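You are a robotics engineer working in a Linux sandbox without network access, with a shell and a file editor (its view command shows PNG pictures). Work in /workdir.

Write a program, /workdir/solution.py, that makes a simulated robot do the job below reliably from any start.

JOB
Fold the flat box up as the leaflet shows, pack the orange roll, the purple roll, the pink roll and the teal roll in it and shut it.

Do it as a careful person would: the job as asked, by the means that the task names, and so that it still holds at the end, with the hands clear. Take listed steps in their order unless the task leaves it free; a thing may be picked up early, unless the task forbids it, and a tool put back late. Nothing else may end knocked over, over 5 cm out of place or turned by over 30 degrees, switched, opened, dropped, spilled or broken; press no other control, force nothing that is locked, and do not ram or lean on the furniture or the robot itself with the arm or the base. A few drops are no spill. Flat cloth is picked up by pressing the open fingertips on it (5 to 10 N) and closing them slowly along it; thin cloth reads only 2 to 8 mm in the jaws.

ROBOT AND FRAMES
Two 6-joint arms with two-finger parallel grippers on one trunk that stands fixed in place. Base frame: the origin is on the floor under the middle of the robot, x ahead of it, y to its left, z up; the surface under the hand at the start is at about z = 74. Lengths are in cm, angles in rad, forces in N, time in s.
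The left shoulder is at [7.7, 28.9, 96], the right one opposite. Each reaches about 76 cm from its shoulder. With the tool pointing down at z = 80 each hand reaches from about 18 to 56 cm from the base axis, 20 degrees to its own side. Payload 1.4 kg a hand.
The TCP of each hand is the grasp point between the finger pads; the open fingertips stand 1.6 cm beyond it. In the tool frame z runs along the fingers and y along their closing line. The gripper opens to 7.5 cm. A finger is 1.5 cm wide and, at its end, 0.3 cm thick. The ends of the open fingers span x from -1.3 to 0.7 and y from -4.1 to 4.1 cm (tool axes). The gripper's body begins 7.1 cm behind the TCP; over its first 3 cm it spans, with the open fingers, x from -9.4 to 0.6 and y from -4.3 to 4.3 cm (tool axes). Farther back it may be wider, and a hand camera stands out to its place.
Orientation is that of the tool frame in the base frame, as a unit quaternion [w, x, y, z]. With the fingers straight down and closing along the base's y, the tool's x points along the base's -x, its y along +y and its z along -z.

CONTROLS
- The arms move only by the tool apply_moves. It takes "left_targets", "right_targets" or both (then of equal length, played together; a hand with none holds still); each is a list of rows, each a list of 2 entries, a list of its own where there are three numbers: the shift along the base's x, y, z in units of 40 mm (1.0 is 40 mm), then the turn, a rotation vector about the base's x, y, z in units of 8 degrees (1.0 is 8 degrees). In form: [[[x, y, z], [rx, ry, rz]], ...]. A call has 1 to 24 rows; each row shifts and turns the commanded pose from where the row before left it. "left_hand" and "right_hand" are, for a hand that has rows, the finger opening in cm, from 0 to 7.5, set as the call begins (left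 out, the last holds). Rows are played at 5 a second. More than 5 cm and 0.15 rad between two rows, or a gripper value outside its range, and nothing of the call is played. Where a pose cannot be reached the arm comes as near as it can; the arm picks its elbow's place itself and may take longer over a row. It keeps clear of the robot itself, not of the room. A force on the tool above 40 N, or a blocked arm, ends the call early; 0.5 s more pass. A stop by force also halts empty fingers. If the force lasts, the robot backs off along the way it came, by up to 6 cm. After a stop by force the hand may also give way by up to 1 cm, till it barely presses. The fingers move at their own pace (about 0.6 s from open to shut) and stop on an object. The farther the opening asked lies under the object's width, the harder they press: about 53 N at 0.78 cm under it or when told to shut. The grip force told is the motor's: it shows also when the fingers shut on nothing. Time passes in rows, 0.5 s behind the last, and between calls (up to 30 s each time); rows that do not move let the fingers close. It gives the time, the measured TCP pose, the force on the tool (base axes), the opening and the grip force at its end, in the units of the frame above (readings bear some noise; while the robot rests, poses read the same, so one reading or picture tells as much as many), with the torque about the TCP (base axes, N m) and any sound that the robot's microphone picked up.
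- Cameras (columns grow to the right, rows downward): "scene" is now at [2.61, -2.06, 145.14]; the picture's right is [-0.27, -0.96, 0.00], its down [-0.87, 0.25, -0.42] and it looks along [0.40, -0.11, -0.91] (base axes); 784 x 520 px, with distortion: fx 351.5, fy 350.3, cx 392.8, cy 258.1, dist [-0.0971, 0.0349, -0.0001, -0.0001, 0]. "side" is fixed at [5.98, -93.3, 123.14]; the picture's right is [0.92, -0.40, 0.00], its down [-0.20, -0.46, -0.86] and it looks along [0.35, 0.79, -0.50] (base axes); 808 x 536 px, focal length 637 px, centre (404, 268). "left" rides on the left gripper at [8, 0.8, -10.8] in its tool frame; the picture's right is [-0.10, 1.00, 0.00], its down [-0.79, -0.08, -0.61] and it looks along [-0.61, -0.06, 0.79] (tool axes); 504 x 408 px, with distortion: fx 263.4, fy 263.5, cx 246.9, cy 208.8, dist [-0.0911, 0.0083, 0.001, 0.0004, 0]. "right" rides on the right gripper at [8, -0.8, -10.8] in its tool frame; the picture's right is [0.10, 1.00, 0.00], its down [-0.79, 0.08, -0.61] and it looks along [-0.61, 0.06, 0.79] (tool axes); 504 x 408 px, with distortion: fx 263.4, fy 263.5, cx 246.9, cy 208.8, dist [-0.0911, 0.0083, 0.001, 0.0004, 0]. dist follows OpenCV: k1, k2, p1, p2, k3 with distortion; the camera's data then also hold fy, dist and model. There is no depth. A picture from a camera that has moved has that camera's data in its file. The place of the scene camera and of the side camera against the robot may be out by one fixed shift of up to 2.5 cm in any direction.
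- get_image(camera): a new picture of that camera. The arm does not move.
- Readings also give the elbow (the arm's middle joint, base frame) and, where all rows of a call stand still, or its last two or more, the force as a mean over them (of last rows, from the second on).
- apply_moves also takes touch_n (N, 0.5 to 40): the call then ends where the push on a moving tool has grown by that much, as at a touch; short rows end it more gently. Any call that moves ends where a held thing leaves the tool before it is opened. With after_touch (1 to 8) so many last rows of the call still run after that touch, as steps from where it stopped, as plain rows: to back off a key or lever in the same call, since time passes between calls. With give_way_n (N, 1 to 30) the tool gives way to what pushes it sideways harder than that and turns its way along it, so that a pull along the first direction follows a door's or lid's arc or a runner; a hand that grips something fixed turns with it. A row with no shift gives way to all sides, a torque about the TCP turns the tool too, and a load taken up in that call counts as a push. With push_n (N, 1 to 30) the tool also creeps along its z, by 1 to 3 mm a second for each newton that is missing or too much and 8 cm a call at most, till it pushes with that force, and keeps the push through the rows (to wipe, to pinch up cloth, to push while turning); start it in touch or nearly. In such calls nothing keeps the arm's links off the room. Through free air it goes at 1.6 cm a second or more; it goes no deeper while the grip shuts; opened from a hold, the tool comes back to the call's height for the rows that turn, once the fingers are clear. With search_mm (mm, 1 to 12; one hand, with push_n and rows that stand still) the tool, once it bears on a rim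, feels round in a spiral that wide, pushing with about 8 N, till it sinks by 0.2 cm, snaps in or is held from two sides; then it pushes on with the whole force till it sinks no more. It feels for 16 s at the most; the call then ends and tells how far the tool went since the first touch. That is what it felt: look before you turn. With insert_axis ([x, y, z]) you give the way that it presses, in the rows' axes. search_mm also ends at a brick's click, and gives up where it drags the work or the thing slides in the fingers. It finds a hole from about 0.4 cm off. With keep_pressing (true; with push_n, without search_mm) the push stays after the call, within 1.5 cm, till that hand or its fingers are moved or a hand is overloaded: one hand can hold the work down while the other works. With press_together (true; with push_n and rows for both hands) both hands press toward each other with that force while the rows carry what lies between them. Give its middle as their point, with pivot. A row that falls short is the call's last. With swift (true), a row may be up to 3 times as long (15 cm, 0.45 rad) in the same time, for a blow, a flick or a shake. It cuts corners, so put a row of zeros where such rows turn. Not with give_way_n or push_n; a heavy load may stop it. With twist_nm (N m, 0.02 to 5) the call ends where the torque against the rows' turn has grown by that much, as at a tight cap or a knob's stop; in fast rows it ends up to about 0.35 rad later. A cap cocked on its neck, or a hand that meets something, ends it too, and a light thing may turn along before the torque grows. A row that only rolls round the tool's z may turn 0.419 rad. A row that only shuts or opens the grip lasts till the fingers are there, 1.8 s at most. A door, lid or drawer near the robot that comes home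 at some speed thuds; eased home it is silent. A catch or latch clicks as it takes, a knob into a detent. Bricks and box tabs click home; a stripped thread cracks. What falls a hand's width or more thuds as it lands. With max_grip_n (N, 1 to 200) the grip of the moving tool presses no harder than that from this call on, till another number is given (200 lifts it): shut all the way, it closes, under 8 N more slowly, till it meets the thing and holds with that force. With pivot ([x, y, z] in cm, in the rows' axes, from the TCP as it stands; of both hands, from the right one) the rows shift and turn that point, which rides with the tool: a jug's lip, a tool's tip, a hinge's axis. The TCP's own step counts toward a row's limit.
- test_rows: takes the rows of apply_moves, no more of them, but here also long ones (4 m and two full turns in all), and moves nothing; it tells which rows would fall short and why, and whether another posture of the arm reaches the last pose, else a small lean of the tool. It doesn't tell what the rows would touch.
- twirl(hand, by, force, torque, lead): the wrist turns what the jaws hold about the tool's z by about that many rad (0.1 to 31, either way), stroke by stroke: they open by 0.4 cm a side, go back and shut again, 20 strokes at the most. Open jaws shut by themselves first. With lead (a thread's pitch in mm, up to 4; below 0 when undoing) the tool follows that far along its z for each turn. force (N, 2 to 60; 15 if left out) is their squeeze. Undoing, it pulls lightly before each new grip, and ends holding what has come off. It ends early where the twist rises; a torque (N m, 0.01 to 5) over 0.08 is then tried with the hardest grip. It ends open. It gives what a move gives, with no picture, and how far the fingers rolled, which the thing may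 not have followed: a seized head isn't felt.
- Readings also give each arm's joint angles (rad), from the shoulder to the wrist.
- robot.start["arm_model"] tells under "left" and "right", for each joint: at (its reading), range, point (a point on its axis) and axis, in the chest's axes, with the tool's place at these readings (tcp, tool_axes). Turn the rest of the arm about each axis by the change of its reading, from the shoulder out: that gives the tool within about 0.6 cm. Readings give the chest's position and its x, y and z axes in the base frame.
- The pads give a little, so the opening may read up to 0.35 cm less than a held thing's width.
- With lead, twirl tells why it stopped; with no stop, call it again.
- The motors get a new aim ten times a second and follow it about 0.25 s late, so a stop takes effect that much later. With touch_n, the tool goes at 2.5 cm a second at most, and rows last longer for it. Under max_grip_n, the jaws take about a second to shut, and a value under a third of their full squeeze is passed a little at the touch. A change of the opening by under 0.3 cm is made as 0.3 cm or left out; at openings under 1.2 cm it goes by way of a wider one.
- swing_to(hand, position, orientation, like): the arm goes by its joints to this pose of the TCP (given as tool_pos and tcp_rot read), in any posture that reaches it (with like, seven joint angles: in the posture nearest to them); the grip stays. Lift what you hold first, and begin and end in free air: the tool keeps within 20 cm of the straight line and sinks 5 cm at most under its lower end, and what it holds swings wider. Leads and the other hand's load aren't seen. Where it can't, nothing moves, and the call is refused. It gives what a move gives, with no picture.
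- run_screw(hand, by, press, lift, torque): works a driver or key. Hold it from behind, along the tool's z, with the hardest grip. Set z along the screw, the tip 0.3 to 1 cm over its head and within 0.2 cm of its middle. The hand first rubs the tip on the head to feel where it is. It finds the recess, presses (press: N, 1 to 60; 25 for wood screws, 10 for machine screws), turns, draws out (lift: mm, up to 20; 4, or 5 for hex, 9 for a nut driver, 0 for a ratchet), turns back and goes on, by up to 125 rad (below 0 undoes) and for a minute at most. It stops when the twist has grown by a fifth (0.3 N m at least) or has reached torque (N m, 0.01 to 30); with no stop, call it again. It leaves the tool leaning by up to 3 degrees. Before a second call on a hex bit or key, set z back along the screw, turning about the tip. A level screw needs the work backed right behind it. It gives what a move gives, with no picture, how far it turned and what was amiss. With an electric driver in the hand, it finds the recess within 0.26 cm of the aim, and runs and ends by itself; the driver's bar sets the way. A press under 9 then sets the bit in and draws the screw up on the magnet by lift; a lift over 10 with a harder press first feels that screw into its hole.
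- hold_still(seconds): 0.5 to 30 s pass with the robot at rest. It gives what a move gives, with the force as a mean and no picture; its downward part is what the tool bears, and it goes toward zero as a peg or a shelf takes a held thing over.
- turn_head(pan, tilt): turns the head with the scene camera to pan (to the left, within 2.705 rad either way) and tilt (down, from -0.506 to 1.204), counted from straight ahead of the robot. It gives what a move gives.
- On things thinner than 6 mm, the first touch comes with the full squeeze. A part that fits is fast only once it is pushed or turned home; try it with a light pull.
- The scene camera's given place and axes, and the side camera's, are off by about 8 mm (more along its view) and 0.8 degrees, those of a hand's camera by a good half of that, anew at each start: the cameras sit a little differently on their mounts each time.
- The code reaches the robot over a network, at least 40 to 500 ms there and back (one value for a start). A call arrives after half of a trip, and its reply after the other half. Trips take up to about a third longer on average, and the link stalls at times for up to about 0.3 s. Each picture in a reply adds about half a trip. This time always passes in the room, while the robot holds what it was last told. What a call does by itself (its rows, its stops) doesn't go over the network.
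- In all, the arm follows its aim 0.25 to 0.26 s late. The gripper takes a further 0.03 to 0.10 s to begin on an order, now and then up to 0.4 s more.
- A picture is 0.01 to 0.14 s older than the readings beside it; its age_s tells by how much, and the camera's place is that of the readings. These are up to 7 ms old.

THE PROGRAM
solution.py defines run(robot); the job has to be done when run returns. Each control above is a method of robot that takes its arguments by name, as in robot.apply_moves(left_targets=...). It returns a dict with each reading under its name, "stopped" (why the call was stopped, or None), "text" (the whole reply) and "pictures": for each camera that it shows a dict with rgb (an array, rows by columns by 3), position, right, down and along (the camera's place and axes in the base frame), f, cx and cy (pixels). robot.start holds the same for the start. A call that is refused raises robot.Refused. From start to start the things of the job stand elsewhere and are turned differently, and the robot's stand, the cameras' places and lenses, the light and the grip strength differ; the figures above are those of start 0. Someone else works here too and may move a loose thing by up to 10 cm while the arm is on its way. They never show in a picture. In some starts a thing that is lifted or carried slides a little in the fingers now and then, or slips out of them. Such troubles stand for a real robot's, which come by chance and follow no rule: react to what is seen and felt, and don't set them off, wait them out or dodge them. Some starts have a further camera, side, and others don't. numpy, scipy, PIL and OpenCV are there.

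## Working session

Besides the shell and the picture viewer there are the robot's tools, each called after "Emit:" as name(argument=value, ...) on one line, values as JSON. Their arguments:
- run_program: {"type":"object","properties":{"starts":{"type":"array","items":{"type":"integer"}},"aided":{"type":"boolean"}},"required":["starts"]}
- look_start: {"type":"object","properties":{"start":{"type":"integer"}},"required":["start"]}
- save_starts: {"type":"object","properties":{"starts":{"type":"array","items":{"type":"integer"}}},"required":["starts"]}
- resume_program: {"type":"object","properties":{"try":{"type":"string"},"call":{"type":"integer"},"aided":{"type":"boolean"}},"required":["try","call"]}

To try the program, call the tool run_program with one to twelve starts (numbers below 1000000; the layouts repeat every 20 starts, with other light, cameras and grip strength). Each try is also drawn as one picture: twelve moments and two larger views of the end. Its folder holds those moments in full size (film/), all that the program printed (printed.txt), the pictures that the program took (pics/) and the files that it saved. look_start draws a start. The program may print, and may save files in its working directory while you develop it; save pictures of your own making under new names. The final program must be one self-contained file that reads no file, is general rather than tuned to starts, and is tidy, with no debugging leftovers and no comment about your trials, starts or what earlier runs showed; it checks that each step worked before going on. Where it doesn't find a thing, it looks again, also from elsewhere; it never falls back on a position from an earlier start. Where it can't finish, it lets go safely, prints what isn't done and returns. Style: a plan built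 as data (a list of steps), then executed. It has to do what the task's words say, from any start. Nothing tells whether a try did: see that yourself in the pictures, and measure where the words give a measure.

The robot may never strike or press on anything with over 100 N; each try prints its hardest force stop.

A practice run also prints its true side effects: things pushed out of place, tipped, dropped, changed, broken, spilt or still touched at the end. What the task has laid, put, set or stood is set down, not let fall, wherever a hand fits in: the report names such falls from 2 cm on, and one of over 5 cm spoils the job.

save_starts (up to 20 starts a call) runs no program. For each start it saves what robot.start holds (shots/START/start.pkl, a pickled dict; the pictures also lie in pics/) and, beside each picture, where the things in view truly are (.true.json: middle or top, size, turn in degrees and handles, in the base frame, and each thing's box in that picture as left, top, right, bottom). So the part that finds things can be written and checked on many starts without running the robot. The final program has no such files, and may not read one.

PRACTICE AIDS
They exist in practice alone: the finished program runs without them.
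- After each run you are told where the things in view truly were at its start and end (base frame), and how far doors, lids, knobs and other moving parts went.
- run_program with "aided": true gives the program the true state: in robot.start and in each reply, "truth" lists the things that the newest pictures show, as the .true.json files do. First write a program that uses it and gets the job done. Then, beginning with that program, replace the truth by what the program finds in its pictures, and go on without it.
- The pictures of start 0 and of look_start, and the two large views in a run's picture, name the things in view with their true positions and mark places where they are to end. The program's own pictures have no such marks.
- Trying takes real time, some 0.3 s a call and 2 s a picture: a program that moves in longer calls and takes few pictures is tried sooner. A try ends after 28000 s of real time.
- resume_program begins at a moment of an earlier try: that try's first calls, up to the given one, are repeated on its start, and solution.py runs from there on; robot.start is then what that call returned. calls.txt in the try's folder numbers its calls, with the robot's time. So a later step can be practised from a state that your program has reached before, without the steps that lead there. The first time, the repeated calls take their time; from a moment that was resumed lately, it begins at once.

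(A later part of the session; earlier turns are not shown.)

Emit:
run_program(starts=[28,35,31,27,34,23,22,24,30,32,33,39], aided=true)

```text
start 28: the program ran to its end; ended at 3383 s after 1564 calls; force stops 0; side effects: roll tray was pushed out of place; picture: runs/112_start28/film.png
truly, at the start (base frame, cm): flat box middle [42.6, -22.8, 74.1], turned -175.0 degrees; orange roll middle [34.6, 7.6, 75.5], turned -133.0 degrees; flat box inside top [42.7, -22.9, 74.3], turned -175.0 degrees; purple roll middle [35.7, -0.9, 75.5], turned -98.0 degrees; pink roll middle [43.1, 8.7, 75.5], turned -63.0 degrees; teal roll middle [44.2, 0.1, 75.5], turned -28.0 degrees; flat box right side middle [32.6, -23.6, 74.1], turned to 0.0 degrees (shut 90.0, open 0.0); door lever middle [8.9, 52.2, 102.1], turned to -0.0 degrees (shut 0.0, open 40.0); flat box right back ear middle [33.4, -34.1, 74.1], turned to 0.0 degrees (shut 90.0, open 0.0); flat box right front ear middle [31.7, -12.8, 74.1], turned to 0.0 degrees (shut 90.0, open 0.0); flat box back wall middle [43.5, -33.3, 74.1], turned to -0.0 degrees (shut 90.0, open 0.0); flat box front wall middle [41.8, -12.2, 74.1], turned to -0.0 degrees (shut 90.0, open 0.0); flat box wall top middle [41.6, -9.9, 74.1], turned to 0.0 degrees (shut 90.0, open 0.0); flat box inner wall middle [41.4, -7.6, 74.1], turned to 0.0 degrees (shut 90.0, open 0.0); flat box right lid wing middle [35.2, -44.4, 74.1], turned to 0.0 degrees (shut 90.0, open 0.0); flat box left side middle [52.7, -21.9, 74.1], turned to 0.0 degrees (shut 90.0, open 0.0)
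truly, at the end (base frame, cm): flat box middle [42.3, -2.7, 74.1], turned -173.0 degrees; orange roll middle [39.3, -6.8, 75.4], turned -89.0 degrees; flat box inside top [42.4, -2.8, 74.3], turned -173.0 degrees; purple roll middle [45.7, -5.8, 75.4], turned -24.0 degrees; pink roll middle [38.7, -0.6, 75.4], turned -64.0 degrees; teal roll middle [45.3, 0.2, 75.4], turned 92.0 degrees; door lever middle [8.9, 52.2, 102.1], turned to -0.0 degrees (shut 0.0, open 40.0); label roll tray middle [37.6, 14.8, 74.6], turned -84.0 degrees; flat box wall top middle [41.4, 5.6, 78.0], turned to 91.1 degrees (shut 90.0, open 0.0); flat box front wall middle [41.4, 6.0, 76.1], turned to 89.2 degrees (shut 90.0, open 0.0); flat box right front ear middle [35.7, 5.0, 76.1], turned to 89.5 degrees (shut 90.0, open 0.0); flat box inner wall middle [41.4, 5.3, 76.1], turned to 87.8 degrees (shut 90.0, open 0.0); flat box left front ear middle [47.1, 6.3, 76.1], turned to 89.5 degrees (shut 90.0, open 0.0)
truly, parts that move: flat box right side turns from 90 (shut) to 0 (open) degrees: 0 at the start, 0 to 146.9 on the way, 89 at the end; door lever turns from 0 (shut) to 40 (open) degrees: -0 at the start, -0 to -0 on the way, -0 at the end; flat box right back ear turns from 90 (shut) to 0 (open) degrees: 0 at the start, -23.8 to 164.1 on the way, 88.6 at the end; flat box right front ear turns from 90 (shut) to 0 (open) degrees: 0 at the start, -23.5 to 158.9 on the way, 89.5 at the end; flat box back wall turns from 90 (shut) to 0 (open) degrees: -0 at the start, -1.7 to 90.7 on the way, 59.1 at the end; flat box front wall turns from 90 (shut) to 0 (open) degrees: -0 at the start, -2.9 to 91 on the way, 89.2 at the end; flat box wall top turns from 90 (shut) to 0 (open) degrees: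 0 at the start, -0.1 to 98.2 on the way, 91.1 at the end; flat box inner wall turns from 90 (shut) to 0 (open) degrees: 0 at the start, -1.2 to 110.4 on the way, 87.8 at the end
Trying to shut the lid: the box is not seen where it should be
Trying to shut the lid: the arms cannot reach the box as they need to
Trying to shut the lid: the arms cannot reach the box as they need to
Trying to shut the lid: the arms cannot reach the box as they need to
Trying to shut the lid: the arms cannot reach the box as they need to
Trying to shut the lid: the arms cannot reach the box as they need to
Trying to shut the lid: the arms cannot reach the box as they need to
Not done from step 20 shut the lid

start 35: the program ran to its end; ended at 3338 s after 1385 calls; force stops 0; side effects: none; picture: runs/112_start35/film.png
truly, at the start (base frame, cm): flat box middle [34.8, -27.0, 74.1], turned 144.0 degrees; orange roll middle [31.0, 12.5, 75.5], turned -141.0 degrees; flat box inside top [34.6, -27.2, 74.3], turned 144.0 degrees; purple roll middle [30.9, 3.9, 75.5], turned -106.0 degrees; pink roll middle [39.6, 12.4, 75.5], turned -71.0 degrees; teal roll middle [39.5, 3.8, 75.5], turned -36.0 degrees; label roll tray middle [35.3, 8.2, 74.6], turned -91.0 degrees; flat box front wall middle [41.0, -18.4, 74.1], turned to -0.0 degrees (shut 90.0, open 0.0); flat box right side middle [26.6, -21.0, 74.1], turned to 0.0 degrees (shut 90.0, open 0.0); flat box right front ear middle [33.0, -12.4, 74.1], turned to 0.0 degrees (shut 90.0, open 0.0); flat box wall top middle [42.4, -16.6, 74.1], turned to 0.0 degrees (shut 90.0, open 0.0); flat box inner wall middle [43.7, -14.8, 74.1], turned to 0.0 degrees (shut 90.0, open 0.0); flat box left side middle [42.9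, -33.0, 74.1], turned to 0.0 degrees (shut 90.0, open 0.0); flat box left front ear middle [49.2, -24.3, 74.1], turned to 0.0 degrees (shut 90.0, open 0.0); flat box back wall middle [28.5, -35.6, 74.1], turned to -0.0 degrees (shut 90.0, open 0.0); flat box right back ear middle [20.4, -29.6, 74.1], turned to 0.0 degrees (shut 90.0, open 0.0)
truly, at the end (base frame, cm): flat box middle [38.7, -10.2, 74.1], turned 176.0 degrees; orange roll middle [35.2, -13.2, 75.4], turned -109.0 degrees; flat box inside top [38.7, -10.4, 74.3], turned 176.0 degrees; purple roll middle [42.0, -13.7, 75.4], turned -57.0 degrees; pink roll middle [35.5, -6.2, 75.4], turned 56.0 degrees; teal roll middle [40.4, -5.6, 76.6], turned -6.0 degrees; flat box lid flap middle [36.8, -38.2, 82.8], turned to 50.0 degrees (shut 90.0, open 0.0); flat box right lid wing middle [29.7, -29.3, 80.0], turned to 88.4 degrees (shut 90.0, open 0.0); door lever middle [3.9, 57.2, 102.1], turned to -0.0 degrees (shut 0.0, open 40.0); flat box lid middle [37.4, -30.1, 78.5], turned to -0.7 degrees (shut 90.0, open 0.0); flat box left lid wing middle [45.1, -30.3, 80.0], turned to 89.9 degrees (shut 90.0, open 0.0); label roll tray middle [35.2, 8.0, 74.6], turned -92.0 degrees
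truly, parts that move: flat box front wall turns from 90 (shut) to 0 (open) degrees: -0 at the start, -2 to 91.3 on the way, 89.2 at the end; flat box right side turns from 90 (shut) to 0 (open) degrees: 0 at the start, 0 to 147 on the way, 88.8 at the end; flat box right front ear turns from 90 (shut) to 0 (open) degrees: 0 at the start, -23.5 to 164.5 on the way, 89.5 at the end; flat box wall top turns from 90 (shut) to 0 (open) degrees: 0 at the start, -0.1 to 97.9 on the way, 88.2 at the end; flat box inner wall turns from 90 (shut) to 0 (open) degrees: 0 at the start, -1 to 110.4 on the way, 90.8 at the end; flat box left side turns from 90 (shut) to 0 (open) degrees: 0 at the start, 0 to 144.3 on the way, 88.8 at the end; flat box left front ear turns from 90 (shut) to 0 (open) degrees: 0 at the start, -16.6 to 147 on the way, 89.5 at the end; flat box back wall turns from 90 (shut) to 0 (open) degrees: -0 at the start, -5.3 to 62.1 on the way, 21.5 at the end
Trying to fold the flap in and the back wall up: the box is not seen where it should be
Trying to pack the teal roll: the box is not seen where it should be
Trying to pack the teal roll: the teal roll cannot be seen
Trying to pack the teal roll: the teal roll cannot be seen
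Trying to pack the teal roll: the teal roll cannot be seen
Trying to pack the teal roll: the teal roll cannot be seen
Trying to pack the teal roll: the teal roll cannot be seen
Trying to pack the teal roll: the teal roll cannot be seen
Not done from step 18 pack the teal roll

start 31: the program ran to its end; ended at 3405 s after 1288 calls; force stops 0; side effects: none; picture: runs/112_start31/film.png
truly, at the start (base frame, cm): flat box middle [40.1, -27.1, 74.1], turned -180.0 degrees; orange roll middle [41.1, 8.8, 75.5], turned -144.0 degrees; flat box inside top [40.1, -27.3, 74.3], turned -180.0 degrees; purple roll middle [40.4, 0.2, 75.5], turned -109.0 degrees; pink roll middle [49.6, 8.2, 75.5], turned -74.0 degrees; teal roll middle [49.0, -0.4, 75.5], turned -39.0 degrees; flat box right side middle [29.9, -27.1, 74.1], turned to 0.0 degrees (shut 90.0, open 0.0); flat box right front ear middle [30.0, -16.4, 74.1], turned to 0.0 degrees (shut 90.0, open 0.0); flat box front wall middle [40.1, -16.5, 74.1], turned to -0.0 degrees (shut 90.0, open 0.0); flat box wall top middle [40.1, -14.2, 74.1], turned to 0.0 degrees (shut 90.0, open 0.0); flat box inner wall middle [40.1, -11.9, 74.1], turned to 0.0 degrees (shut 90.0, open 0.0); flat box right back ear middle [30.0, -37.6, 74.1], turned to 0.0 degrees (shut 90.0, open 0.0); flat box back wall middle [40.1, -37.7, 74.1], turned to -0.0 degrees (shut 90.0, open 0.0); flat box left side middle [50.2, -27.1, 74.1], turned to 0.0 degrees (shut 90.0, open 0.0); flat box left front ear middle [50.1, -16.3, 74.1], turned to 0.0 degrees (shut 90.0, open 0.0); label roll tray middle [45.0, 4.2, 74.6], turned -94.0 degrees
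truly, at the end (base frame, cm): flat box middle [39.4, -15.2, 74.1], turned 167.0 degrees; orange roll middle [35.1, -17.8, 75.4], turned -97.0 degrees; flat box inside top [39.4, -15.4, 74.3], turned 167.0 degrees; purple roll middle [42.1, -18.8, 75.4], turned -152.0 degrees; pink roll middle [36.8, -10.8, 75.4], turned -106.0 degrees; teal roll middle [48.1, -0.7, 77.0], turned -43.0 degrees; door lever middle [13.9, 52.2, 102.1], turned to -0.0 degrees (shut 0.0, open 40.0); flat box lid flap middle [33.1, -42.5, 83.0], turned to 48.2 degrees (shut 90.0, open 0.0); flat box right lid wing middle [27.5, -32.6, 80.1], turned to 88.0 degrees (shut 90.0, open 0.0); flat box lid middle [35.0, -34.6, 78.6], turned to -0.5 degrees (shut 90.0, open 0.0); flat box left lid wing middle [42.5, -36.1, 80.1], turned to 92.1 degrees (shut 90.0, open 0.0); flat box back wall middle [37.1, -25.5, 74.9], turned to 21.9 degrees (shut 90.0, open 0.0); flat box right back ear middle [31.8, -22.0, 76.1], turned to 90.5 degrees (shut 90.0, open 0.0); flat box left back ear middle [43.4, -24.7, 76.1], turned to 89.2 degrees (shut 90.0, open 0.0)
truly, parts that move: flat box right side turns from 90 (shut) to 0 (open) degrees: 0 at the start, 0 to 147.4 on the way, 89 at the end; flat box right front ear turns from 90 (shut) to 0 (open) degrees: 0 at the start, -24.8 to 161.8 on the way, 89.5 at the end; flat box front wall turns from 90 (shut) to 0 (open) degrees: -0 at the start, -2.2 to 90.9 on the way, 89.2 at the end; flat box wall top turns from 90 (shut) to 0 (open) degrees: 0 at the start, -0.2 to 105.7 on the way, 90.8 at the end; flat box inner wall turns from 90 (shut) to 0 (open) degrees: 0 at the start, -2.1 to 110.2 on the way, 88.1 at the end; flat box right back ear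 turns from 90 (shut) to 0 (open) degrees: 0 at the start, -25.4 to 164.5 on the way, 90.5 at the end; flat box back wall turns from 90 (shut) to 0 (open) degrees: -0 at the start, -1.3 to 61.9 on the way, 21.9 at the end; flat box left side turns from 90 (shut) to 0 (open) degrees: 0 at the start, 0 to 143.8 on the way, 89 at the end
Trying to pack the purple roll: the purple roll is not where it was
Trying to pack the teal roll: the fingers missed the teal roll
Trying to pack the teal roll: the teal roll cannot be seen
Trying to pack the teal roll: the teal roll cannot be seen
Trying to pack the teal roll: the teal roll cannot be seen
Trying to pack the teal roll: the teal roll cannot be seen
Trying to pack the teal roll: the teal roll cannot be seen
Trying to pack the teal roll: the teal roll cannot be seen
Not done from step 18 pack the teal roll

start 27: the program ran to its end; ended at 3060 s after 1563 calls; force stops 2, the hardest at 40 N; side effects: none; picture: runs/112_start27/film.png
truly, at the start (base frame, cm): flat box middle [26.1, -20.5, 74.1], turned -171.0 degrees; orange roll middle [26.5, 20.3, 75.5], turned -146.0 degrees; flat box inside top [26.1, -20.6, 74.3], turned -171.0 degrees; purple roll middle [25.6, 11.8, 75.5], turned -111.0 degrees; pink roll middle [35.0, 19.4, 75.5], turned -76.0 degrees; teal roll middle [34.1, 10.8, 75.5], turned -41.0 degrees; flat box wall top middle [24.1, -7.7, 74.1], turned to 0.0 degrees (shut 90.0, open 0.0); flat box inner wall middle [23.7, -5.5, 74.1], turned to 0.0 degrees (shut 90.0, open 0.0); flat box front wall middle [24.4, -10.0, 74.1], turned to -0.0 degrees (shut 90.0, open 0.0); label roll tray middle [30.3, 15.6, 74.6], turned -96.0 degrees; flat box left front ear middle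 [34.4, -8.3, 74.1], turned to 0.0 degrees (shut 90.0, open 0.0); flat box right front ear middle [14.4, -11.4, 74.1], turned to 0.0 degrees (shut 90.0, open 0.0); flat box left side middle [36.1, -18.9, 74.1], turned to 0.0 degrees (shut 90.0, open 0.0); flat box right side middle [16.1, -22.1, 74.1], turned to 0.0 degrees (shut 90.0, open 0.0); flat box back wall middle [27.8, -31.0, 74.1], turned to -0.0 degrees (shut 90.0, open 0.0); flat box left back ear middle [37.7, -29.3, 74.1], turned to 0.0 degrees (shut 90.0, open 0.0)
truly, at the end (base frame, cm): flat box middle [40.0, -10.9, 74.1], turned 177.0 degrees; orange roll middle [36.3, -13.7, 75.4], turned -86.0 degrees; flat box inside top [40.0, -11.0, 74.3], turned 177.0 degrees; purple roll middle [42.8, -14.9, 75.4], turned -66.0 degrees; pink roll middle [37.3, -7.7, 75.4], turned -91.0 degrees; teal roll middle [43.2, -7.6, 75.4], turned -40.0 degrees; label roll tray middle [30.3, 15.6, 74.6], turned -96.0 degrees; door lever middle [-1.1, 62.2, 102.1], turned to -0.0 degrees (shut 0.0, open 40.0)
truly, parts that move: flat box wall top turns from 90 (shut) to 0 (open) degrees: 0 at the start, -0.1 to 115.1 on the way, 93.7 at the end; flat box inner wall turns from 90 (shut) to 0 (open) degrees: 0 at the start, -4.3 to 110.5 on the way, 85.3 at the end; flat box front wall turns from 90 (shut) to 0 (open) degrees: -0 at the start, -4.2 to 90.8 on the way, 89.3 at the end; flat box left front ear turns from 90 (shut) to 0 (open) degrees: 0 at the start, -25.7 to 133.9 on the way, 89.5 at the end; flat box right front ear turns from 90 (shut) to 0 (open) degrees: 0 at the start, -24.5 to 162.4 on the way, 89.5 at the end; flat box left side turns from 90 (shut) to 0 (open) degrees: 0 at the start,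 0 to 147.5 on the way, 89.5 at the end; flat box right side turns from 90 (shut) to 0 (open) degrees: 0 at the start, 0 to 147.2 on the way, 89.5 at the end; flat box back wall turns from 90 (shut) to 0 (open) degrees: -0 at the start, -1.8 to 90.7 on the way, 86.9 at the end
Trying to fold the front wall up: the fingers missed the inner wall
all done

start 34: the program ran to its end; ended at 2658 s after 1177 calls; force stops 2, the hardest at 40 N; side effects: none; picture: runs/112_start34/film.png
truly, at the start (base frame, cm): flat box middle [35.2, -19.3, 74.1], turned 147.0 degrees; orange roll middle [31.4, 14.2, 75.5], turned -146.0 degrees; flat box inside top [35.1, -19.4, 74.3], turned 147.0 degrees; purple roll middle [30.5, 5.6, 75.5], turned -111.0 degrees; pink roll middle [40.0, 13.2, 75.5], turned -76.0 degrees; teal roll middle [39.0, 4.7, 75.5], turned -41.0 degrees; label roll tray middle [35.2, 9.4, 74.6], turned -96.0 degrees; flat box right side middle [26.7, -13.8, 74.1], turned to 0.0 degrees (shut 90.0, open 0.0); flat box right front ear middle [32.5, -4.8, 74.1], turned to 0.0 degrees (shut 90.0, open 0.0); flat box right back ear middle [21.0, -22.7, 74.1], turned to 0.0 degrees (shut 90.0, open 0.0); flat box front wall middle [40.9, -10.3, 74.1], turned to -0.0 degrees (shut 90.0, open 0.0); flat box wall top middle [42.2, -8.4, 74.1], turned to 0.0 degrees (shut 90.0, open 0.0); flat box back wall middle [29.5, -28.2, 74.1], turned to -0.0 degrees (shut 90.0, open 0.0); flat box inner wall middle [43.4, -6.5, 74.1], turned to 0.0 degrees (shut 90.0, open 0.0); flat box right lid wing middle [16.1, -32.0, 74.1], turned to 0.0 degrees (shut 90.0, open 0.0); flat box left side middle [43.7, -24.7, 74.1], turned to 0.0 degrees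 (shut 90.0, open 0.0)
truly, at the end (base frame, cm): flat box middle [40.9, -11.8, 74.1], turned 177.0 degrees; orange roll middle [37.4, -15.0, 75.4], turned -120.0 degrees; flat box inside top [40.8, -12.0, 74.3], turned 177.0 degrees; purple roll middle [43.6, -15.0, 75.4], turned -97.0 degrees; pink roll middle [37.5, -8.5, 75.4], turned -93.0 degrees; teal roll middle [43.9, -9.0, 75.4], turned 47.0 degrees; door lever middle [3.9, 57.2, 102.1], turned to -0.0 degrees (shut 0.0, open 40.0); label roll tray middle [35.0, 9.3, 74.6], turned -97.0 degrees; flat box right back ear middle [34.5, -19.9, 76.1], turned to 89.4 degrees (shut 90.0, open 0.0)
truly, parts that move: flat box right side turns from 90 (shut) to 0 (open) degrees: 0 at the start, 0 to 147.8 on the way, 89.5 at the end; flat box right front ear turns from 90 (shut) to 0 (open) degrees: 0 at the start, -25.8 to 163.8 on the way, 89.5 at the end; flat box right back ear turns from 90 (shut) to 0 (open) degrees: 0 at the start, -26.1 to 162.7 on the way, 89.4 at the end; flat box front wall turns from 90 (shut) to 0 (open) degrees: -0 at the start, -2 to 91.6 on the way, 89.3 at the end; flat box wall top turns from 90 (shut) to 0 (open) degrees: 0 at the start, -0.1 to 100.9 on the way, 90.9 at the end; flat box back wall turns from 90 (shut) to 0 (open) degrees: -0 at the start, -1.8 to 90.7 on the way, 86.9 at the end; flat box inner wall turns from 90 (shut) to 0 (open) degrees: 0 at the start, -4.7 to 111.3 on the way, 88.9 at the end; flat box right lid wing turns from 90 (shut) to 0 (open) degrees: 0 at the start, 0 to 164.5 on the way, 87.2 at the end
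Trying to roll the inner wall in and lock its tabs: the fingers missed the inner wall
Trying to fold the far wing in: the box is not seen where it should be
Trying to fold the near wing in: the fingers missed the near wing
all done

start 23: the program ran to its end; ended at 2571 s after 1241 calls; force stops 0; side effects: none; picture: runs/112_start23/film.png
truly, at the start (base frame, cm): flat box middle [50.1, -17.1, 74.1], turned 174.0 degrees; orange roll middle [40.7, 26.8, 75.5], turned -140.0 degrees; flat box inside top [50.1, -17.3, 74.3], turned 174.0 degrees; purple roll middle [40.7, 18.2, 75.5], turned -105.0 degrees; pink roll middle [49.3, 26.8, 75.5], turned -70.0 degrees; teal roll middle [49.3, 18.2, 75.5], turned -35.0 degrees; flat box right front ear middle [41.2, -5.4, 74.1], turned to 0.0 degrees (shut 90.0, open 0.0); flat box right side middle [40.1, -16.1, 74.1], turned to 0.0 degrees (shut 90.0, open 0.0); label roll tray middle [45.0, 22.5, 74.6], turned -90.0 degrees; flat box right back ear middle [39.0, -26.6, 74.1], turned to 0.0 degrees (shut 90.0, open 0.0); flat box front wall middle [51.2, -6.6, 74.1], turned to -0.0 degrees (shut 90.0, open 0.0); flat box wall top middle [51.5, -4.3, 74.1], turned to 0.0 degrees (shut 90.0, open 0.0); flat box inner wall middle [51.7, -2.1, 74.1], turned to 0.0 degrees (shut 90.0, open 0.0); flat box back wall middle [49.0, -27.7, 74.1], turned to -0.0 degrees (shut 90.0, open 0.0); flat box right lid wing middle [38.8, -37.1, 74.1], turned to 0.0 degrees (shut 90.0, open 0.0); flat box left front ear middle [61.3, -7.5, 74.1], turned to 0.0 degrees (shut 90.0, open 0.0)
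truly, at the end (base frame, cm): flat box middle [43.4, -13.0, 74.1], turned 175.0 degrees; orange roll middle [40.1, -16.9, 75.4], turned -84.0 degrees; flat box inside top [43.4, -13.1, 74.3], turned 175.0 degrees; purple roll middle [46.4, -17.0, 75.4], turned -34.0 degrees; pink roll middle [39.7, -9.7, 75.4], turned -88.0 degrees; teal roll middle [46.7, -10.2, 75.4], turned -10.0 degrees; label roll tray middle [45.0, 22.5, 74.6], turned -90.0 degrees; flat box right lid wing middle [35.0, -19.9, 85.1], turned to 90.0 degrees (shut 90.0, open 0.0); flat box lid middle [42.6, -22.1, 85.2], turned to 50.7 degrees (shut 90.0, open 0.0); flat box lid flap middle [42.9, -18.7, 93.1], turned to 78.0 degrees (shut 90.0, open 0.0); door lever middle [13.9, 72.2, 102.1], turned to -0.0 degrees (shut 0.0, open 40.0); flat box right back ear middle [36.7, -20.8, 76.1], turned to 88.7 degrees (shut 90.0, open 0.0)
truly, parts that move: flat box right front ear turns from 90 (shut) to 0 (open) degrees: 0 at the start, -28.5 to 160.2 on the way, 89.5 at the end; flat box right side turns from 90 (shut) to 0 (open) degrees: 0 at the start, 0 to 148.6 on the way, 89 at the end; flat box right back ear turns from 90 (shut) to 0 (open) degrees: 0 at the start, -28.9 to 164.9 on the way, 88.7 at the end; flat box front wall turns from 90 (shut) to 0 (open) degrees: -0 at the start, -2.7 to 90.8 on the way, 89.2 at the end; flat box wall top turns from 90 (shut) to 0 (open) degrees: 0 at the start, -0.1 to 108.4 on the way, 90.7 at the end; flat box inner wall turns from 90 (shut) to 0 (open) degrees: 0 at the start, -1 to 110.5 on the way, 88.3 at the end; flat box back wall turns from 90 (shut) to 0 (open) degrees: -0 at the start, -1.5 to 90.7 on the way, 60.3 at the end; flat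 box right lid wing turns from 90 (shut) to 0 (open) degrees: 0 at the start, 0 to 165.4 on the way, 90 at the end
Trying to shut the lid: stopped in row 5 (left hand): the arm was blocked (hand on something outside); the commanded pose is now the measured one
Trying to shut the lid: the arms cannot reach the box as they need to
Trying to shut the lid: the arms cannot reach the box as they need to
Trying to shut the lid: the arms cannot reach the box as they need to
Trying to shut the lid: the arms cannot reach the box as they need to
Trying to shut the lid: the arms cannot reach the box as they need to
Trying to shut the lid: the arms cannot reach the box as they need to
Not done from step 20 shut the lid

start 22: the program ran to its end; ended at 3081 s after 1548 calls; force stops 1, the hardest at 40 N; side effects: none; picture: runs/112_start22/film.png
truly, at the start (base frame, cm): flat box middle [27.7, -13.9, 74.1], turned -166.0 degrees; orange roll middle [31.6, 19.7, 75.5], turned -144.0 degrees; flat box inside top [27.8, -14.1, 74.3], turned -166.0 degrees; purple roll middle [30.9, 11.2, 75.5], turned -109.0 degrees; pink roll middle [40.2, 19.1, 75.5], turned -74.0 degrees; teal roll middle [39.5, 10.5, 75.5], turned -39.0 degrees; flat box left side middle [37.5, -11.5, 74.1], turned to 0.0 degrees (shut 90.0, open 0.0); flat box front wall middle [25.1, -3.6, 74.1], turned to -0.0 degrees (shut 90.0, open 0.0); flat box left front ear middle [34.9, -1.1, 74.1], turned to 0.0 degrees (shut 90.0, open 0.0); label roll tray middle [35.5, 15.1, 74.6], turned -94.0 degrees; flat box wall top middle [24.6, -1.4, 74.1], turned to 0.0 degrees (shut 90.0, open 0.0); flat box back wall middle [30.3, -24.2, 74.1], turned to -0.0 degrees (shut 90.0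, open 0.0); flat box left back ear middle [40.1, -21.7, 74.1], turned to 0.0 degrees (shut 90.0, open 0.0); flat box right side middle [17.9, -16.4, 74.1], turned to 0.0 degrees (shut 90.0, open 0.0); flat box inner wall middle [24.0, 0.8, 74.1], turned to 0.0 degrees (shut 90.0, open 0.0); flat box right front ear middle [15.3, -6.0, 74.1], turned to 0.0 degrees (shut 90.0, open 0.0)
truly, at the end (base frame, cm): flat box middle [42.5, -11.6, 74.1], turned 178.0 degrees; orange roll middle [38.9, -14.0, 75.4], turned -89.0 degrees; flat box inside top [42.5, -11.7, 74.3], turned 178.0 degrees; purple roll middle [45.2, -15.2, 75.4], turned -158.0 degrees; pink roll middle [39.7, -8.1, 75.4], turned -93.0 degrees; teal roll middle [45.5, -8.6, 75.4], turned 17.0 degrees; label roll tray middle [35.6, 15.1, 74.6], turned -94.0 degrees; flat box right back ear middle [36.3, -19.7, 76.1], turned to 89.6 degrees (shut 90.0, open 0.0)
truly, parts that move: flat box left side turns from 90 (shut) to 0 (open) degrees: 0 at the start, 0 to 142.1 on the way, 89.5 at the end; flat box front wall turns from 90 (shut) to 0 (open) degrees: -0 at the start, -2.3 to 90.7 on the way, 89.2 at the end; flat box left front ear turns from 90 (shut) to 0 (open) degrees: 0 at the start, -12.3 to 152.3 on the way, 89.5 at the end; flat box wall top turns from 90 (shut) to 0 (open) degrees: 0 at the start, -0.1 to 107.5 on the way, 91.2 at the end; flat box back wall turns from 90 (shut) to 0 (open) degrees: -0 at the start, -8.4 to 90.7 on the way, 87 at the end; flat box left back ear turns from 90 (shut) to 0 (open) degrees: 0 at the start, -19.1 to 160.8 on the way, 89.6 at the end; flat box right side turns from 90 (shut) to 0 (open) degrees: 0 at the start, 0 to 145.4 on the way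, 89.5 at the end; flat box inner wall turns from 90 (shut) to 0 (open) degrees: 0 at the start, -1.2 to 110.1 on the way, 87.8 at the end
all done

start 24: the program ran to its end; ended at 2382 s after 1216 calls; force stops 0; side effects: none; picture: runs/112_start24/film.png
truly, at the start (base frame, cm): flat box middle [32.6, -15.0, 74.1], turned -157.0 degrees; orange roll middle [31.0, 20.2, 75.5], turned -141.0 degrees; flat box inside top [32.6, -15.2, 74.3], turned -157.0 degrees; purple roll middle [30.8, 11.6, 75.5], turned -106.0 degrees; pink roll middle [39.6, 20.1, 75.5], turned -71.0 degrees; teal roll middle [39.4, 11.5, 75.5], turned -36.0 degrees; flat box front wall middle [28.4, -5.3, 74.1], turned to -0.0 degrees (shut 90.0, open 0.0); flat box right side middle [23.3, -19.0, 74.1], turned to 0.0 degrees (shut 90.0, open 0.0); flat box wall top middle [27.5, -3.1, 74.1], turned to 0.0 degrees (shut 90.0, open 0.0); flat box left side middle [41.9, -11.1, 74.1], turned to 0.0 degrees (shut 90.0, open 0.0); flat box right front ear middle [19.1, -9.1, 74.1], turned to 0.0 degrees (shut 90.0, open 0.0); flat box inner wall middle [26.6, -1.1, 74.1], turned to 0.0 degrees (shut 90.0, open 0.0); flat box left front ear middle [37.7, -1.2, 74.1], turned to 0.0 degrees (shut 90.0, open 0.0); flat box back wall middle [36.7, -24.8, 74.1], turned to -0.0 degrees (shut 90.0, open 0.0); label roll tray middle [35.2, 15.8, 74.6], turned -91.0 degrees; flat box right back ear middle [27.4, -28.7, 74.1], turned to 0.0 degrees (shut 90.0, open 0.0)
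truly, at the end (base frame, cm): flat box middle [40.5, -11.3, 74.1], turned 174.0 degrees; orange roll middle [36.6, -13.5, 75.4], turned -82.0 degrees; flat box inside top [40.5, -11.5, 74.3], turned 174.0 degrees; purple roll middle [42.9, -15.0, 75.4], turned -62.0 degrees; pink roll middle [38.1, -7.5, 75.4], turned -88.0 degrees; teal roll middle [43.6, -8.1, 75.4], turned -128.0 degrees; label roll tray middle [35.4, 15.7, 74.6], turned -91.0 degrees; door lever middle [3.9, 67.2, 102.1], turned to -0.0 degrees (shut 0.0, open 40.0)
truly, parts that move: flat box front wall turns from 90 (shut) to 0 (open) degrees: -0 at the start, -1.6 to 90.9 on the way, 89.2 at the end; flat box right side turns from 90 (shut) to 0 (open) degrees: 0 at the start, 0 to 148 on the way, 89.5 at the end; flat box wall top turns from 90 (shut) to 0 (open) degrees: 0 at the start, -0.1 to 101 on the way, 90 at the end; flat box left side turns from 90 (shut) to 0 (open) degrees: 0 at the start, 0 to 145.8 on the way, 89.5 at the end; flat box right front ear turns from 90 (shut) to 0 (open) degrees: 0 at the start, -26.8 to 160.4 on the way, 89.5 at the end; flat box inner wall turns from 90 (shut) to 0 (open) degrees: 0 at the start, -1.3 to 110.1 on the way, 89 at the end; flat box left front ear turns from 90 (shut) to 0 (open) degrees: 0 at the start, -21.4 to 151.3 on the way, 89.5 at the end; flat box back wall turns from 90 (shut) to 0 (open) degrees: -0 at the start, -8.8 to 90.7 on the way, 86.9 at the end
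all done

start 30: the program ran to its end; ended at 2583 s after 1301 calls; force stops 1, the hardest at 40 N; side effects: none; picture: runs/112_start30/film.png
truly, at the start (base frame, cm): flat box middle [32.1, -17.1, 74.1], turned -167.0 degrees; orange roll middle [30.7, 16.8, 75.5], turned -140.0 degrees; flat box inside top [32.1, -17.2, 74.3], turned -167.0 degrees; purple roll middle [30.7, 8.2, 75.5], turned -105.0 degrees; pink roll middle [39.3, 16.8, 75.5], turned -70.0 degrees; teal roll middle [39.3, 8.2, 75.5], turned -35.0 degrees; label roll tray middle [35.0, 12.5, 74.6], turned -90.0 degrees; flat box front wall middle [29.7, -6.7, 74.1], turned to -0.0 degrees (shut 90.0, open 0.0); flat box wall top middle [29.2, -4.5, 74.1], turned to 0.0 degrees (shut 90.0, open 0.0); flat box inner wall middle [28.7, -2.3, 74.1], turned to 0.0 degrees (shut 90.0, open 0.0); flat box right front ear middle [19.9, -8.8, 74.1], turned to 0.0 degrees (shut 90.0, open 0.0); flat box right side middle [22.2, -19.3, 74.1], turned to 0.0 degrees (shut 90.0, open 0.0); flat box left front ear middle [39.5, -4.3, 74.1], turned to 0.0 degrees (shut 90.0, open 0.0); flat box left side middle [42.0, -14.8, 74.1], turned to 0.0 degrees (shut 90.0, open 0.0); flat box back wall middle [34.4, -27.4, 74.1], turned to -0.0 degrees (shut 90.0, open 0.0); flat box right back ear middle [24.6, -29.6, 74.1], turned to 0.0 degrees (shut 90.0, open 0.0)
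truly, at the end (base frame, cm): flat box middle [38.7, -12.2, 74.1], turned 177.0 degrees; orange roll middle [35.5, -15.3, 75.4], turned -80.0 degrees; flat box inside top [38.7, -12.4, 74.3], turned 177.0 degrees; purple roll middle [41.2, -16.1, 75.4], turned -86.0 degrees; pink roll middle [35.0, -9.2, 75.4], turned -84.0 degrees; teal roll middle [41.8, -10.6, 75.4], turned 39.0 degrees; label roll tray middle [35.0, 12.4, 74.6], turned -90.0 degrees; door lever middle [3.9, 62.2, 102.1], turned to -0.0 degrees (shut 0.0, open 40.0); flat box right back ear middle [32.4, -20.2, 76.1], turned to 89.6 degrees (shut 90.0, open 0.0)
truly, parts that move: flat box front wall turns from 90 (shut) to 0 (open) degrees: -0 at the start, -2.4 to 90.8 on the way, 89.2 at the end; flat box wall top turns from 90 (shut) to 0 (open) degrees: 0 at the start, -0.1 to 105.5 on the way, 91 at the end; flat box inner wall turns from 90 (shut) to 0 (open) degrees: 0 at the start, -0.7 to 109.9 on the way, 87.9 at the end; flat box right front ear turns from 90 (shut) to 0 (open) degrees: 0 at the start, -27 to 161.9 on the way, 89.5 at the end; flat box right side turns from 90 (shut) to 0 (open) degrees: 0 at the start, 0 to 148.1 on the way, 89.5 at the end; flat box left front ear turns from 90 (shut) to 0 (open) degrees: 0 at the start, -25.9 to 128.9 on the way, 89.5 at the end; flat box left side turns from 90 (shut) to 0 (open) degrees: 0 at the start, -0.1 to 147.6 on the way, 89.5 at the end; flat box back wall turns from 90 (shut) to 0 (open) degrees: -0 at the start, -7.9 to 90.7 on the way, 87 at the end
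Trying to fold the near side up: the fingers missed the near side
Trying to fold the near back ear in: right hand out of reach, approached as far as the arm can: row 2 (row 2: the arm would meet the robot's body; short by 0.8 cm and 0.0 rad)
all done

start 32: the program ran to its end; ended at 3270 s after 1478 calls; force stops 1, the hardest at 40 N; side effects: none; picture: runs/112_start32/film.png
truly, at the start (base frame, cm): flat box middle [36.2, -30.8, 74.1], turned -175.0 degrees; orange roll middle [36.2, 13.1, 75.5], turned -144.0 degrees; flat box inside top [36.2, -30.9, 74.3], turned -175.0 degrees; purple roll middle [35.6, 4.5, 75.5], turned -109.0 degrees; pink roll middle [44.8, 12.5, 75.5], turned -74.0 degrees; teal roll middle [44.1, 3.9, 75.5], turned -39.0 degrees; flat box wall top middle [35.2, -17.9, 74.1], turned to 0.0 degrees (shut 90.0, open 0.0); flat box front wall middle [35.4, -20.2, 74.1], turned to -0.0 degrees (shut 90.0, open 0.0); flat box inner wall middle [35.0, -15.7, 74.1], turned to 0.0 degrees (shut 90.0, open 0.0); flat box right front ear middle [25.3, -20.9, 74.1], turned to 0.0 degrees (shut 90.0, open 0.0); flat box left front ear middle [45.4, -19.2, 74.1], turned to 0.0 degrees (shut 90.0, open 0.0); flat box right side middle [26.1, -31.6, 74.1], turned to 0.0 degrees (shut 90.0, open 0.0); label roll tray middle [40.2, 8.5, 74.6], turned -94.0 degrees; flat box left side middle [46.3, -30.0, 74.1], turned to 0.0 degrees (shut 90.0, open 0.0); flat box back wall middle [37.1, -41.4, 74.1], turned to -0.0 degrees (shut 90.0, open 0.0); flat box right back ear middle [27.0, -42.1, 74.1], turned to 0.0 degrees (shut 90.0, open 0.0)
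truly, at the end (base frame, cm): flat box middle [41.8, -12.2, 74.1], turned -176.0 degrees; orange roll middle [38.0, -16.0, 75.4], turned 47.0 degrees; flat box inside top [41.8, -12.4, 74.3], turned -176.0 degrees; purple roll middle [45.2, -17.6, 75.4], turned -51.0 degrees; pink roll middle [37.9, -10.3, 75.4], turned -78.0 degrees; teal roll middle [44.7, -12.3, 75.4], turned 29.0 degrees; door lever middle [8.9, 57.2, 102.1], turned to -0.0 degrees (shut 0.0, open 40.0); label roll tray middle [40.2, 8.9, 74.6], turned -94.0 degrees; flat box right lid wing middle [34.5, -19.9, 84.8], turned to 88.4 degrees (shut 90.0, open 0.0); flat box lid flap middle [42.2, -17.9, 94.2], turned to 2.4 degrees (shut 90.0, open 0.0); flat box lid middle [42.4, -20.9, 85.0], turned to 55.8 degrees (shut 90.0, open 0.0)
truly, parts that move: flat box wall top turns from 90 (shut) to 0 (open) degrees: 0 at the start, 0 to 98.4 on the way, 89.8 at the end; flat box front wall turns from 90 (shut) to 0 (open) degrees: -0 at the start, -1.5 to 90.9 on the way, 89.2 at the end; flat box inner wall turns from 90 (shut) to 0 (open) degrees: 0 at the start, -0.6 to 110.5 on the way, 89.2 at the end; flat box right front ear turns from 90 (shut) to 0 (open) degrees: 0 at the start, -28.3 to 162.5 on the way, 89.5 at the end; flat box left front ear turns from 90 (shut) to 0 (open) degrees: 0 at the start, -28.9 to 149.4 on the way, 89.5 at the end; flat box right side turns from 90 (shut) to 0 (open) degrees: 0 at the start, 0 to 148.8 on the way, 88.9 at the end; flat box left side turns from 90 (shut) to 0 (open) degrees: 0 at the start, 0 to 148.8 on the way, 88.9 at the end; flat box back wall turns from 90 (shut) to 0 (open) degrees: -0 at the start, -6.4 to 90.7 on the way, 79.4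 at the end
Trying to shut the lid: stopped in row 5 (left hand): the arm was blocked (hand on something outside); the commanded pose is now the measured one
Trying to shut the lid: the arms cannot reach the box as they need to
Trying to shut the lid: the arms cannot reach the box as they need to
Trying to shut the lid: the arms cannot reach the box as they need to
Trying to shut the lid: the arms cannot reach the box as they need to
Trying to shut the lid: the arms cannot reach the box as they need to
Trying to shut the lid: the arms cannot reach the box as they need to
Not done from step 20 shut the lid

start 33: the program ran to its end; ended at 2613 s after 1219 calls; force stops 2, the hardest at 40 N; side effects: none; picture: runs/112_start33/film.png
truly, at the start (base frame, cm): flat box middle [35.3, -24.7, 74.1], turned 177.0 degrees; orange roll middle [39.6, 6.5, 75.5], turned -134.0 degrees; flat box inside top [35.3, -24.9, 74.3], turned 177.0 degrees; purple roll middle [40.5, -2.1, 75.5], turned -99.0 degrees; pink roll middle [48.1, 7.4, 75.5], turned -64.0 degrees; teal roll middle [49.1, -1.1, 75.5], turned -29.0 degrees; flat box back wall middle [34.8, -35.4, 74.1], turned to -0.0 degrees (shut 90.0, open 0.0); flat box left back ear middle [44.8, -35.8, 74.1], turned to 0.0 degrees (shut 90.0, open 0.0); flat box left side middle [45.4, -25.3, 74.1], turned to 0.0 degrees (shut 90.0, open 0.0); label roll tray middle [44.3, 2.7, 74.6], turned -84.0 degrees; flat box right back ear middle [24.7, -34.7, 74.1], turned to 0.0 degrees (shut 90.0, open 0.0); flat box right side middle [25.2, -24.2, 74.1], turned to -0.0 degrees (shut 90.0, open 0.0); flat box lid middle [34.2, -45.4, 74.1], turned to 0.0 degrees (shut 90.0, open 0.0); flat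 box left lid wing middle [43.4, -46.2, 74.1], turned to 0.0 degrees (shut 90.0, open 0.0); flat box front wall middle [35.9, -14.1, 74.1], turned to -0.0 degrees (shut 90.0, open 0.0); flat box inner wall middle [36.2, -9.6, 74.1], turned to 0.0 degrees (shut 90.0, open 0.0)
truly, at the end (base frame, cm): flat box middle [38.4, -16.6, 74.1], turned 169.0 degrees; orange roll middle [34.4, -19.4, 75.4], turned -89.0 degrees; flat box inside top [38.4, -16.8, 74.3], turned 169.0 degrees; purple roll middle [40.7, -20.3, 75.4], turned -39.0 degrees; pink roll middle [35.9, -12.0, 75.4], turned -93.0 degrees; teal roll middle [42.1, -13.6, 75.4], turned -68.0 degrees; door lever middle [13.9, 52.2, 102.1], turned to -0.0 degrees (shut 0.0, open 40.0); flat box right back ear middle [31.0, -23.7, 76.1], turned to 89.7 degrees (shut 90.0, open 0.0); flat box back wall middle [36.8, -25.2, 76.1], turned to 87.0 degrees (shut 90.0, open 0.0); flat box left back ear middle [42.7, -25.9, 76.1], turned to 89.7 degrees (shut 90.0, open 0.0); label roll tray middle [44.3, 2.7, 74.6], turned -84.0 degrees
truly, parts that move: flat box back wall turns from 90 (shut) to 0 (open) degrees: -0 at the start, -1.1 to 90.7 on the way, 87 at the end; flat box left back ear turns from 90 (shut) to 0 (open) degrees: 0 at the start, -28.4 to 159.6 on the way, 89.7 at the end; flat box left side turns from 90 (shut) to 0 (open) degrees: 0 at the start, 0 to 148.8 on the way, 89.5 at the end; flat box right back ear turns from 90 (shut) to 0 (open) degrees: 0 at the start, -25.6 to 164.9 on the way, 89.7 at the end; flat box right side turns from 90 (shut) to 0 (open) degrees: -0 at the start, -0 to 147.4 on the way, 89.5 at the end; flat box lid turns from 90 (shut) to 0 (open) degrees: 0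 at the start, -1.1 to 95.3 on the way, 95.3 at the end; flat box left lid wing turns from 90 (shut) to 0 (open) degrees: 0 at the start, 0 to 160.3 on the way, 87.2 at the end; flat box front wall turns from 90 (shut) to 0 (open) degrees: -0 at the start, -4.5 to 90.9 on the way, 89.3 at the end
all done

start 39: the program ran to its end; ended at 2992 s after 1555 calls; force stops 0; side effects: none; picture: runs/112_start39/film.png
truly, at the start (base frame, cm): flat box middle [33.9, -22.4, 74.1], turned -162.0 degrees; orange roll middle [35.9, 12.6, 75.5], turned -140.0 degrees; flat box inside top [34.0, -22.5, 74.3], turned -162.0 degrees; purple roll middle [35.9, 4.0, 75.5], turned -105.0 degrees; pink roll middle [44.5, 12.6, 75.5], turned -70.0 degrees; teal roll middle [44.5, 4.0, 75.5], turned -35.0 degrees; flat box front wall middle [30.6, -12.3, 74.1], turned to -0.0 degrees (shut 90.0, open 0.0); flat box left side middle [43.5, -19.2, 74.1], turned to 0.0 degrees (shut 90.0, open 0.0); flat box wall top middle [29.9, -10.1, 74.1], turned to 0.0 degrees (shut 90.0, open 0.0); flat box left front ear middle [40.2, -9.0, 74.1], turned to 0.0 degrees (shut 90.0, open 0.0); flat box inner wall middle [29.2, -7.9, 74.1], turned to 0.0 degrees (shut 90.0, open 0.0); flat box right side middle [24.3, -25.5, 74.1], turned to 0.0 degrees (shut 90.0, open 0.0); flat box back wall middle [37.2, -32.5, 74.1], turned to -0.0 degrees (shut 90.0, open 0.0); flat box right front ear middle [21.0, -15.3, 74.1], turned to 0.0 degrees (shut 90.0, open 0.0); flat box left back ear middle [46.8, -29.3, 74.1], turned to 0.0 degrees (shut 90.0, open 0.0); flat box right back ear middle [27.6, -35.5, 74.1], turned to 0.0 degrees (shut 90.0, open 0.0)
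truly, at the end (base frame, cm): flat box middle [41.0, -12.1, 74.1], turned 178.0 degrees; orange roll middle [37.5, -15.3, 75.4], turned 54.0 degrees; flat box inside top [41.0, -12.2, 74.3], turned 178.0 degrees; purple roll middle [43.7, -15.0, 75.4], turned -91.0 degrees; pink roll middle [38.0, -8.8, 75.4], turned -86.0 degrees; teal roll middle [45.3, -9.1, 75.4], turned 143.0 degrees; door lever middle [8.9, 57.2, 102.1], turned to -0.0 degrees (shut 0.0, open 40.0); label roll tray middle [38.9, 9.0, 74.6], turned -92.0 degrees; flat box right back ear middle [34.9, -20.2, 76.1], turned to 89.7 degrees (shut 90.0, open 0.0)
truly, parts that move: flat box front wall turns from 90 (shut) to 0 (open) degrees: -0 at the start, -3.1 to 90.7 on the way, 89.2 at the end; flat box left side turns from 90 (shut) to 0 (open) degrees: 0 at the start, 0 to 145.5 on the way, 89 at the end; flat box wall top turns from 90 (shut) to 0 (open) degrees: 0 at the start, 0 to 103.6 on the way, 90.8 at the end; flat box left front ear turns from 90 (shut) to 0 (open) degrees: 0 at the start, -19.5 to 152.8 on the way, 89.5 at the end; flat box inner wall turns from 90 (shut) to 0 (open) degrees: 0 at the start, -0.9 to 110.1 on the way, 88.2 at the end; flat box right side turns from 90 (shut) to 0 (open) degrees: 0 at the start, 0 to 149.5 on the way, 89.5 at the end; flat box back wall turns from 90 (shut) to 0 (open) degrees: -0 at the start, -1.1 to 90.7 on the way, 87 at the end; flat box right front ear turns from 90 (shut) to 0 (open) degrees: 0 at the start, -30.8 to 161.6 on the way, 89.5 at the end
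Trying to shut the lid: the fingers found nothing to stand on
all done
```

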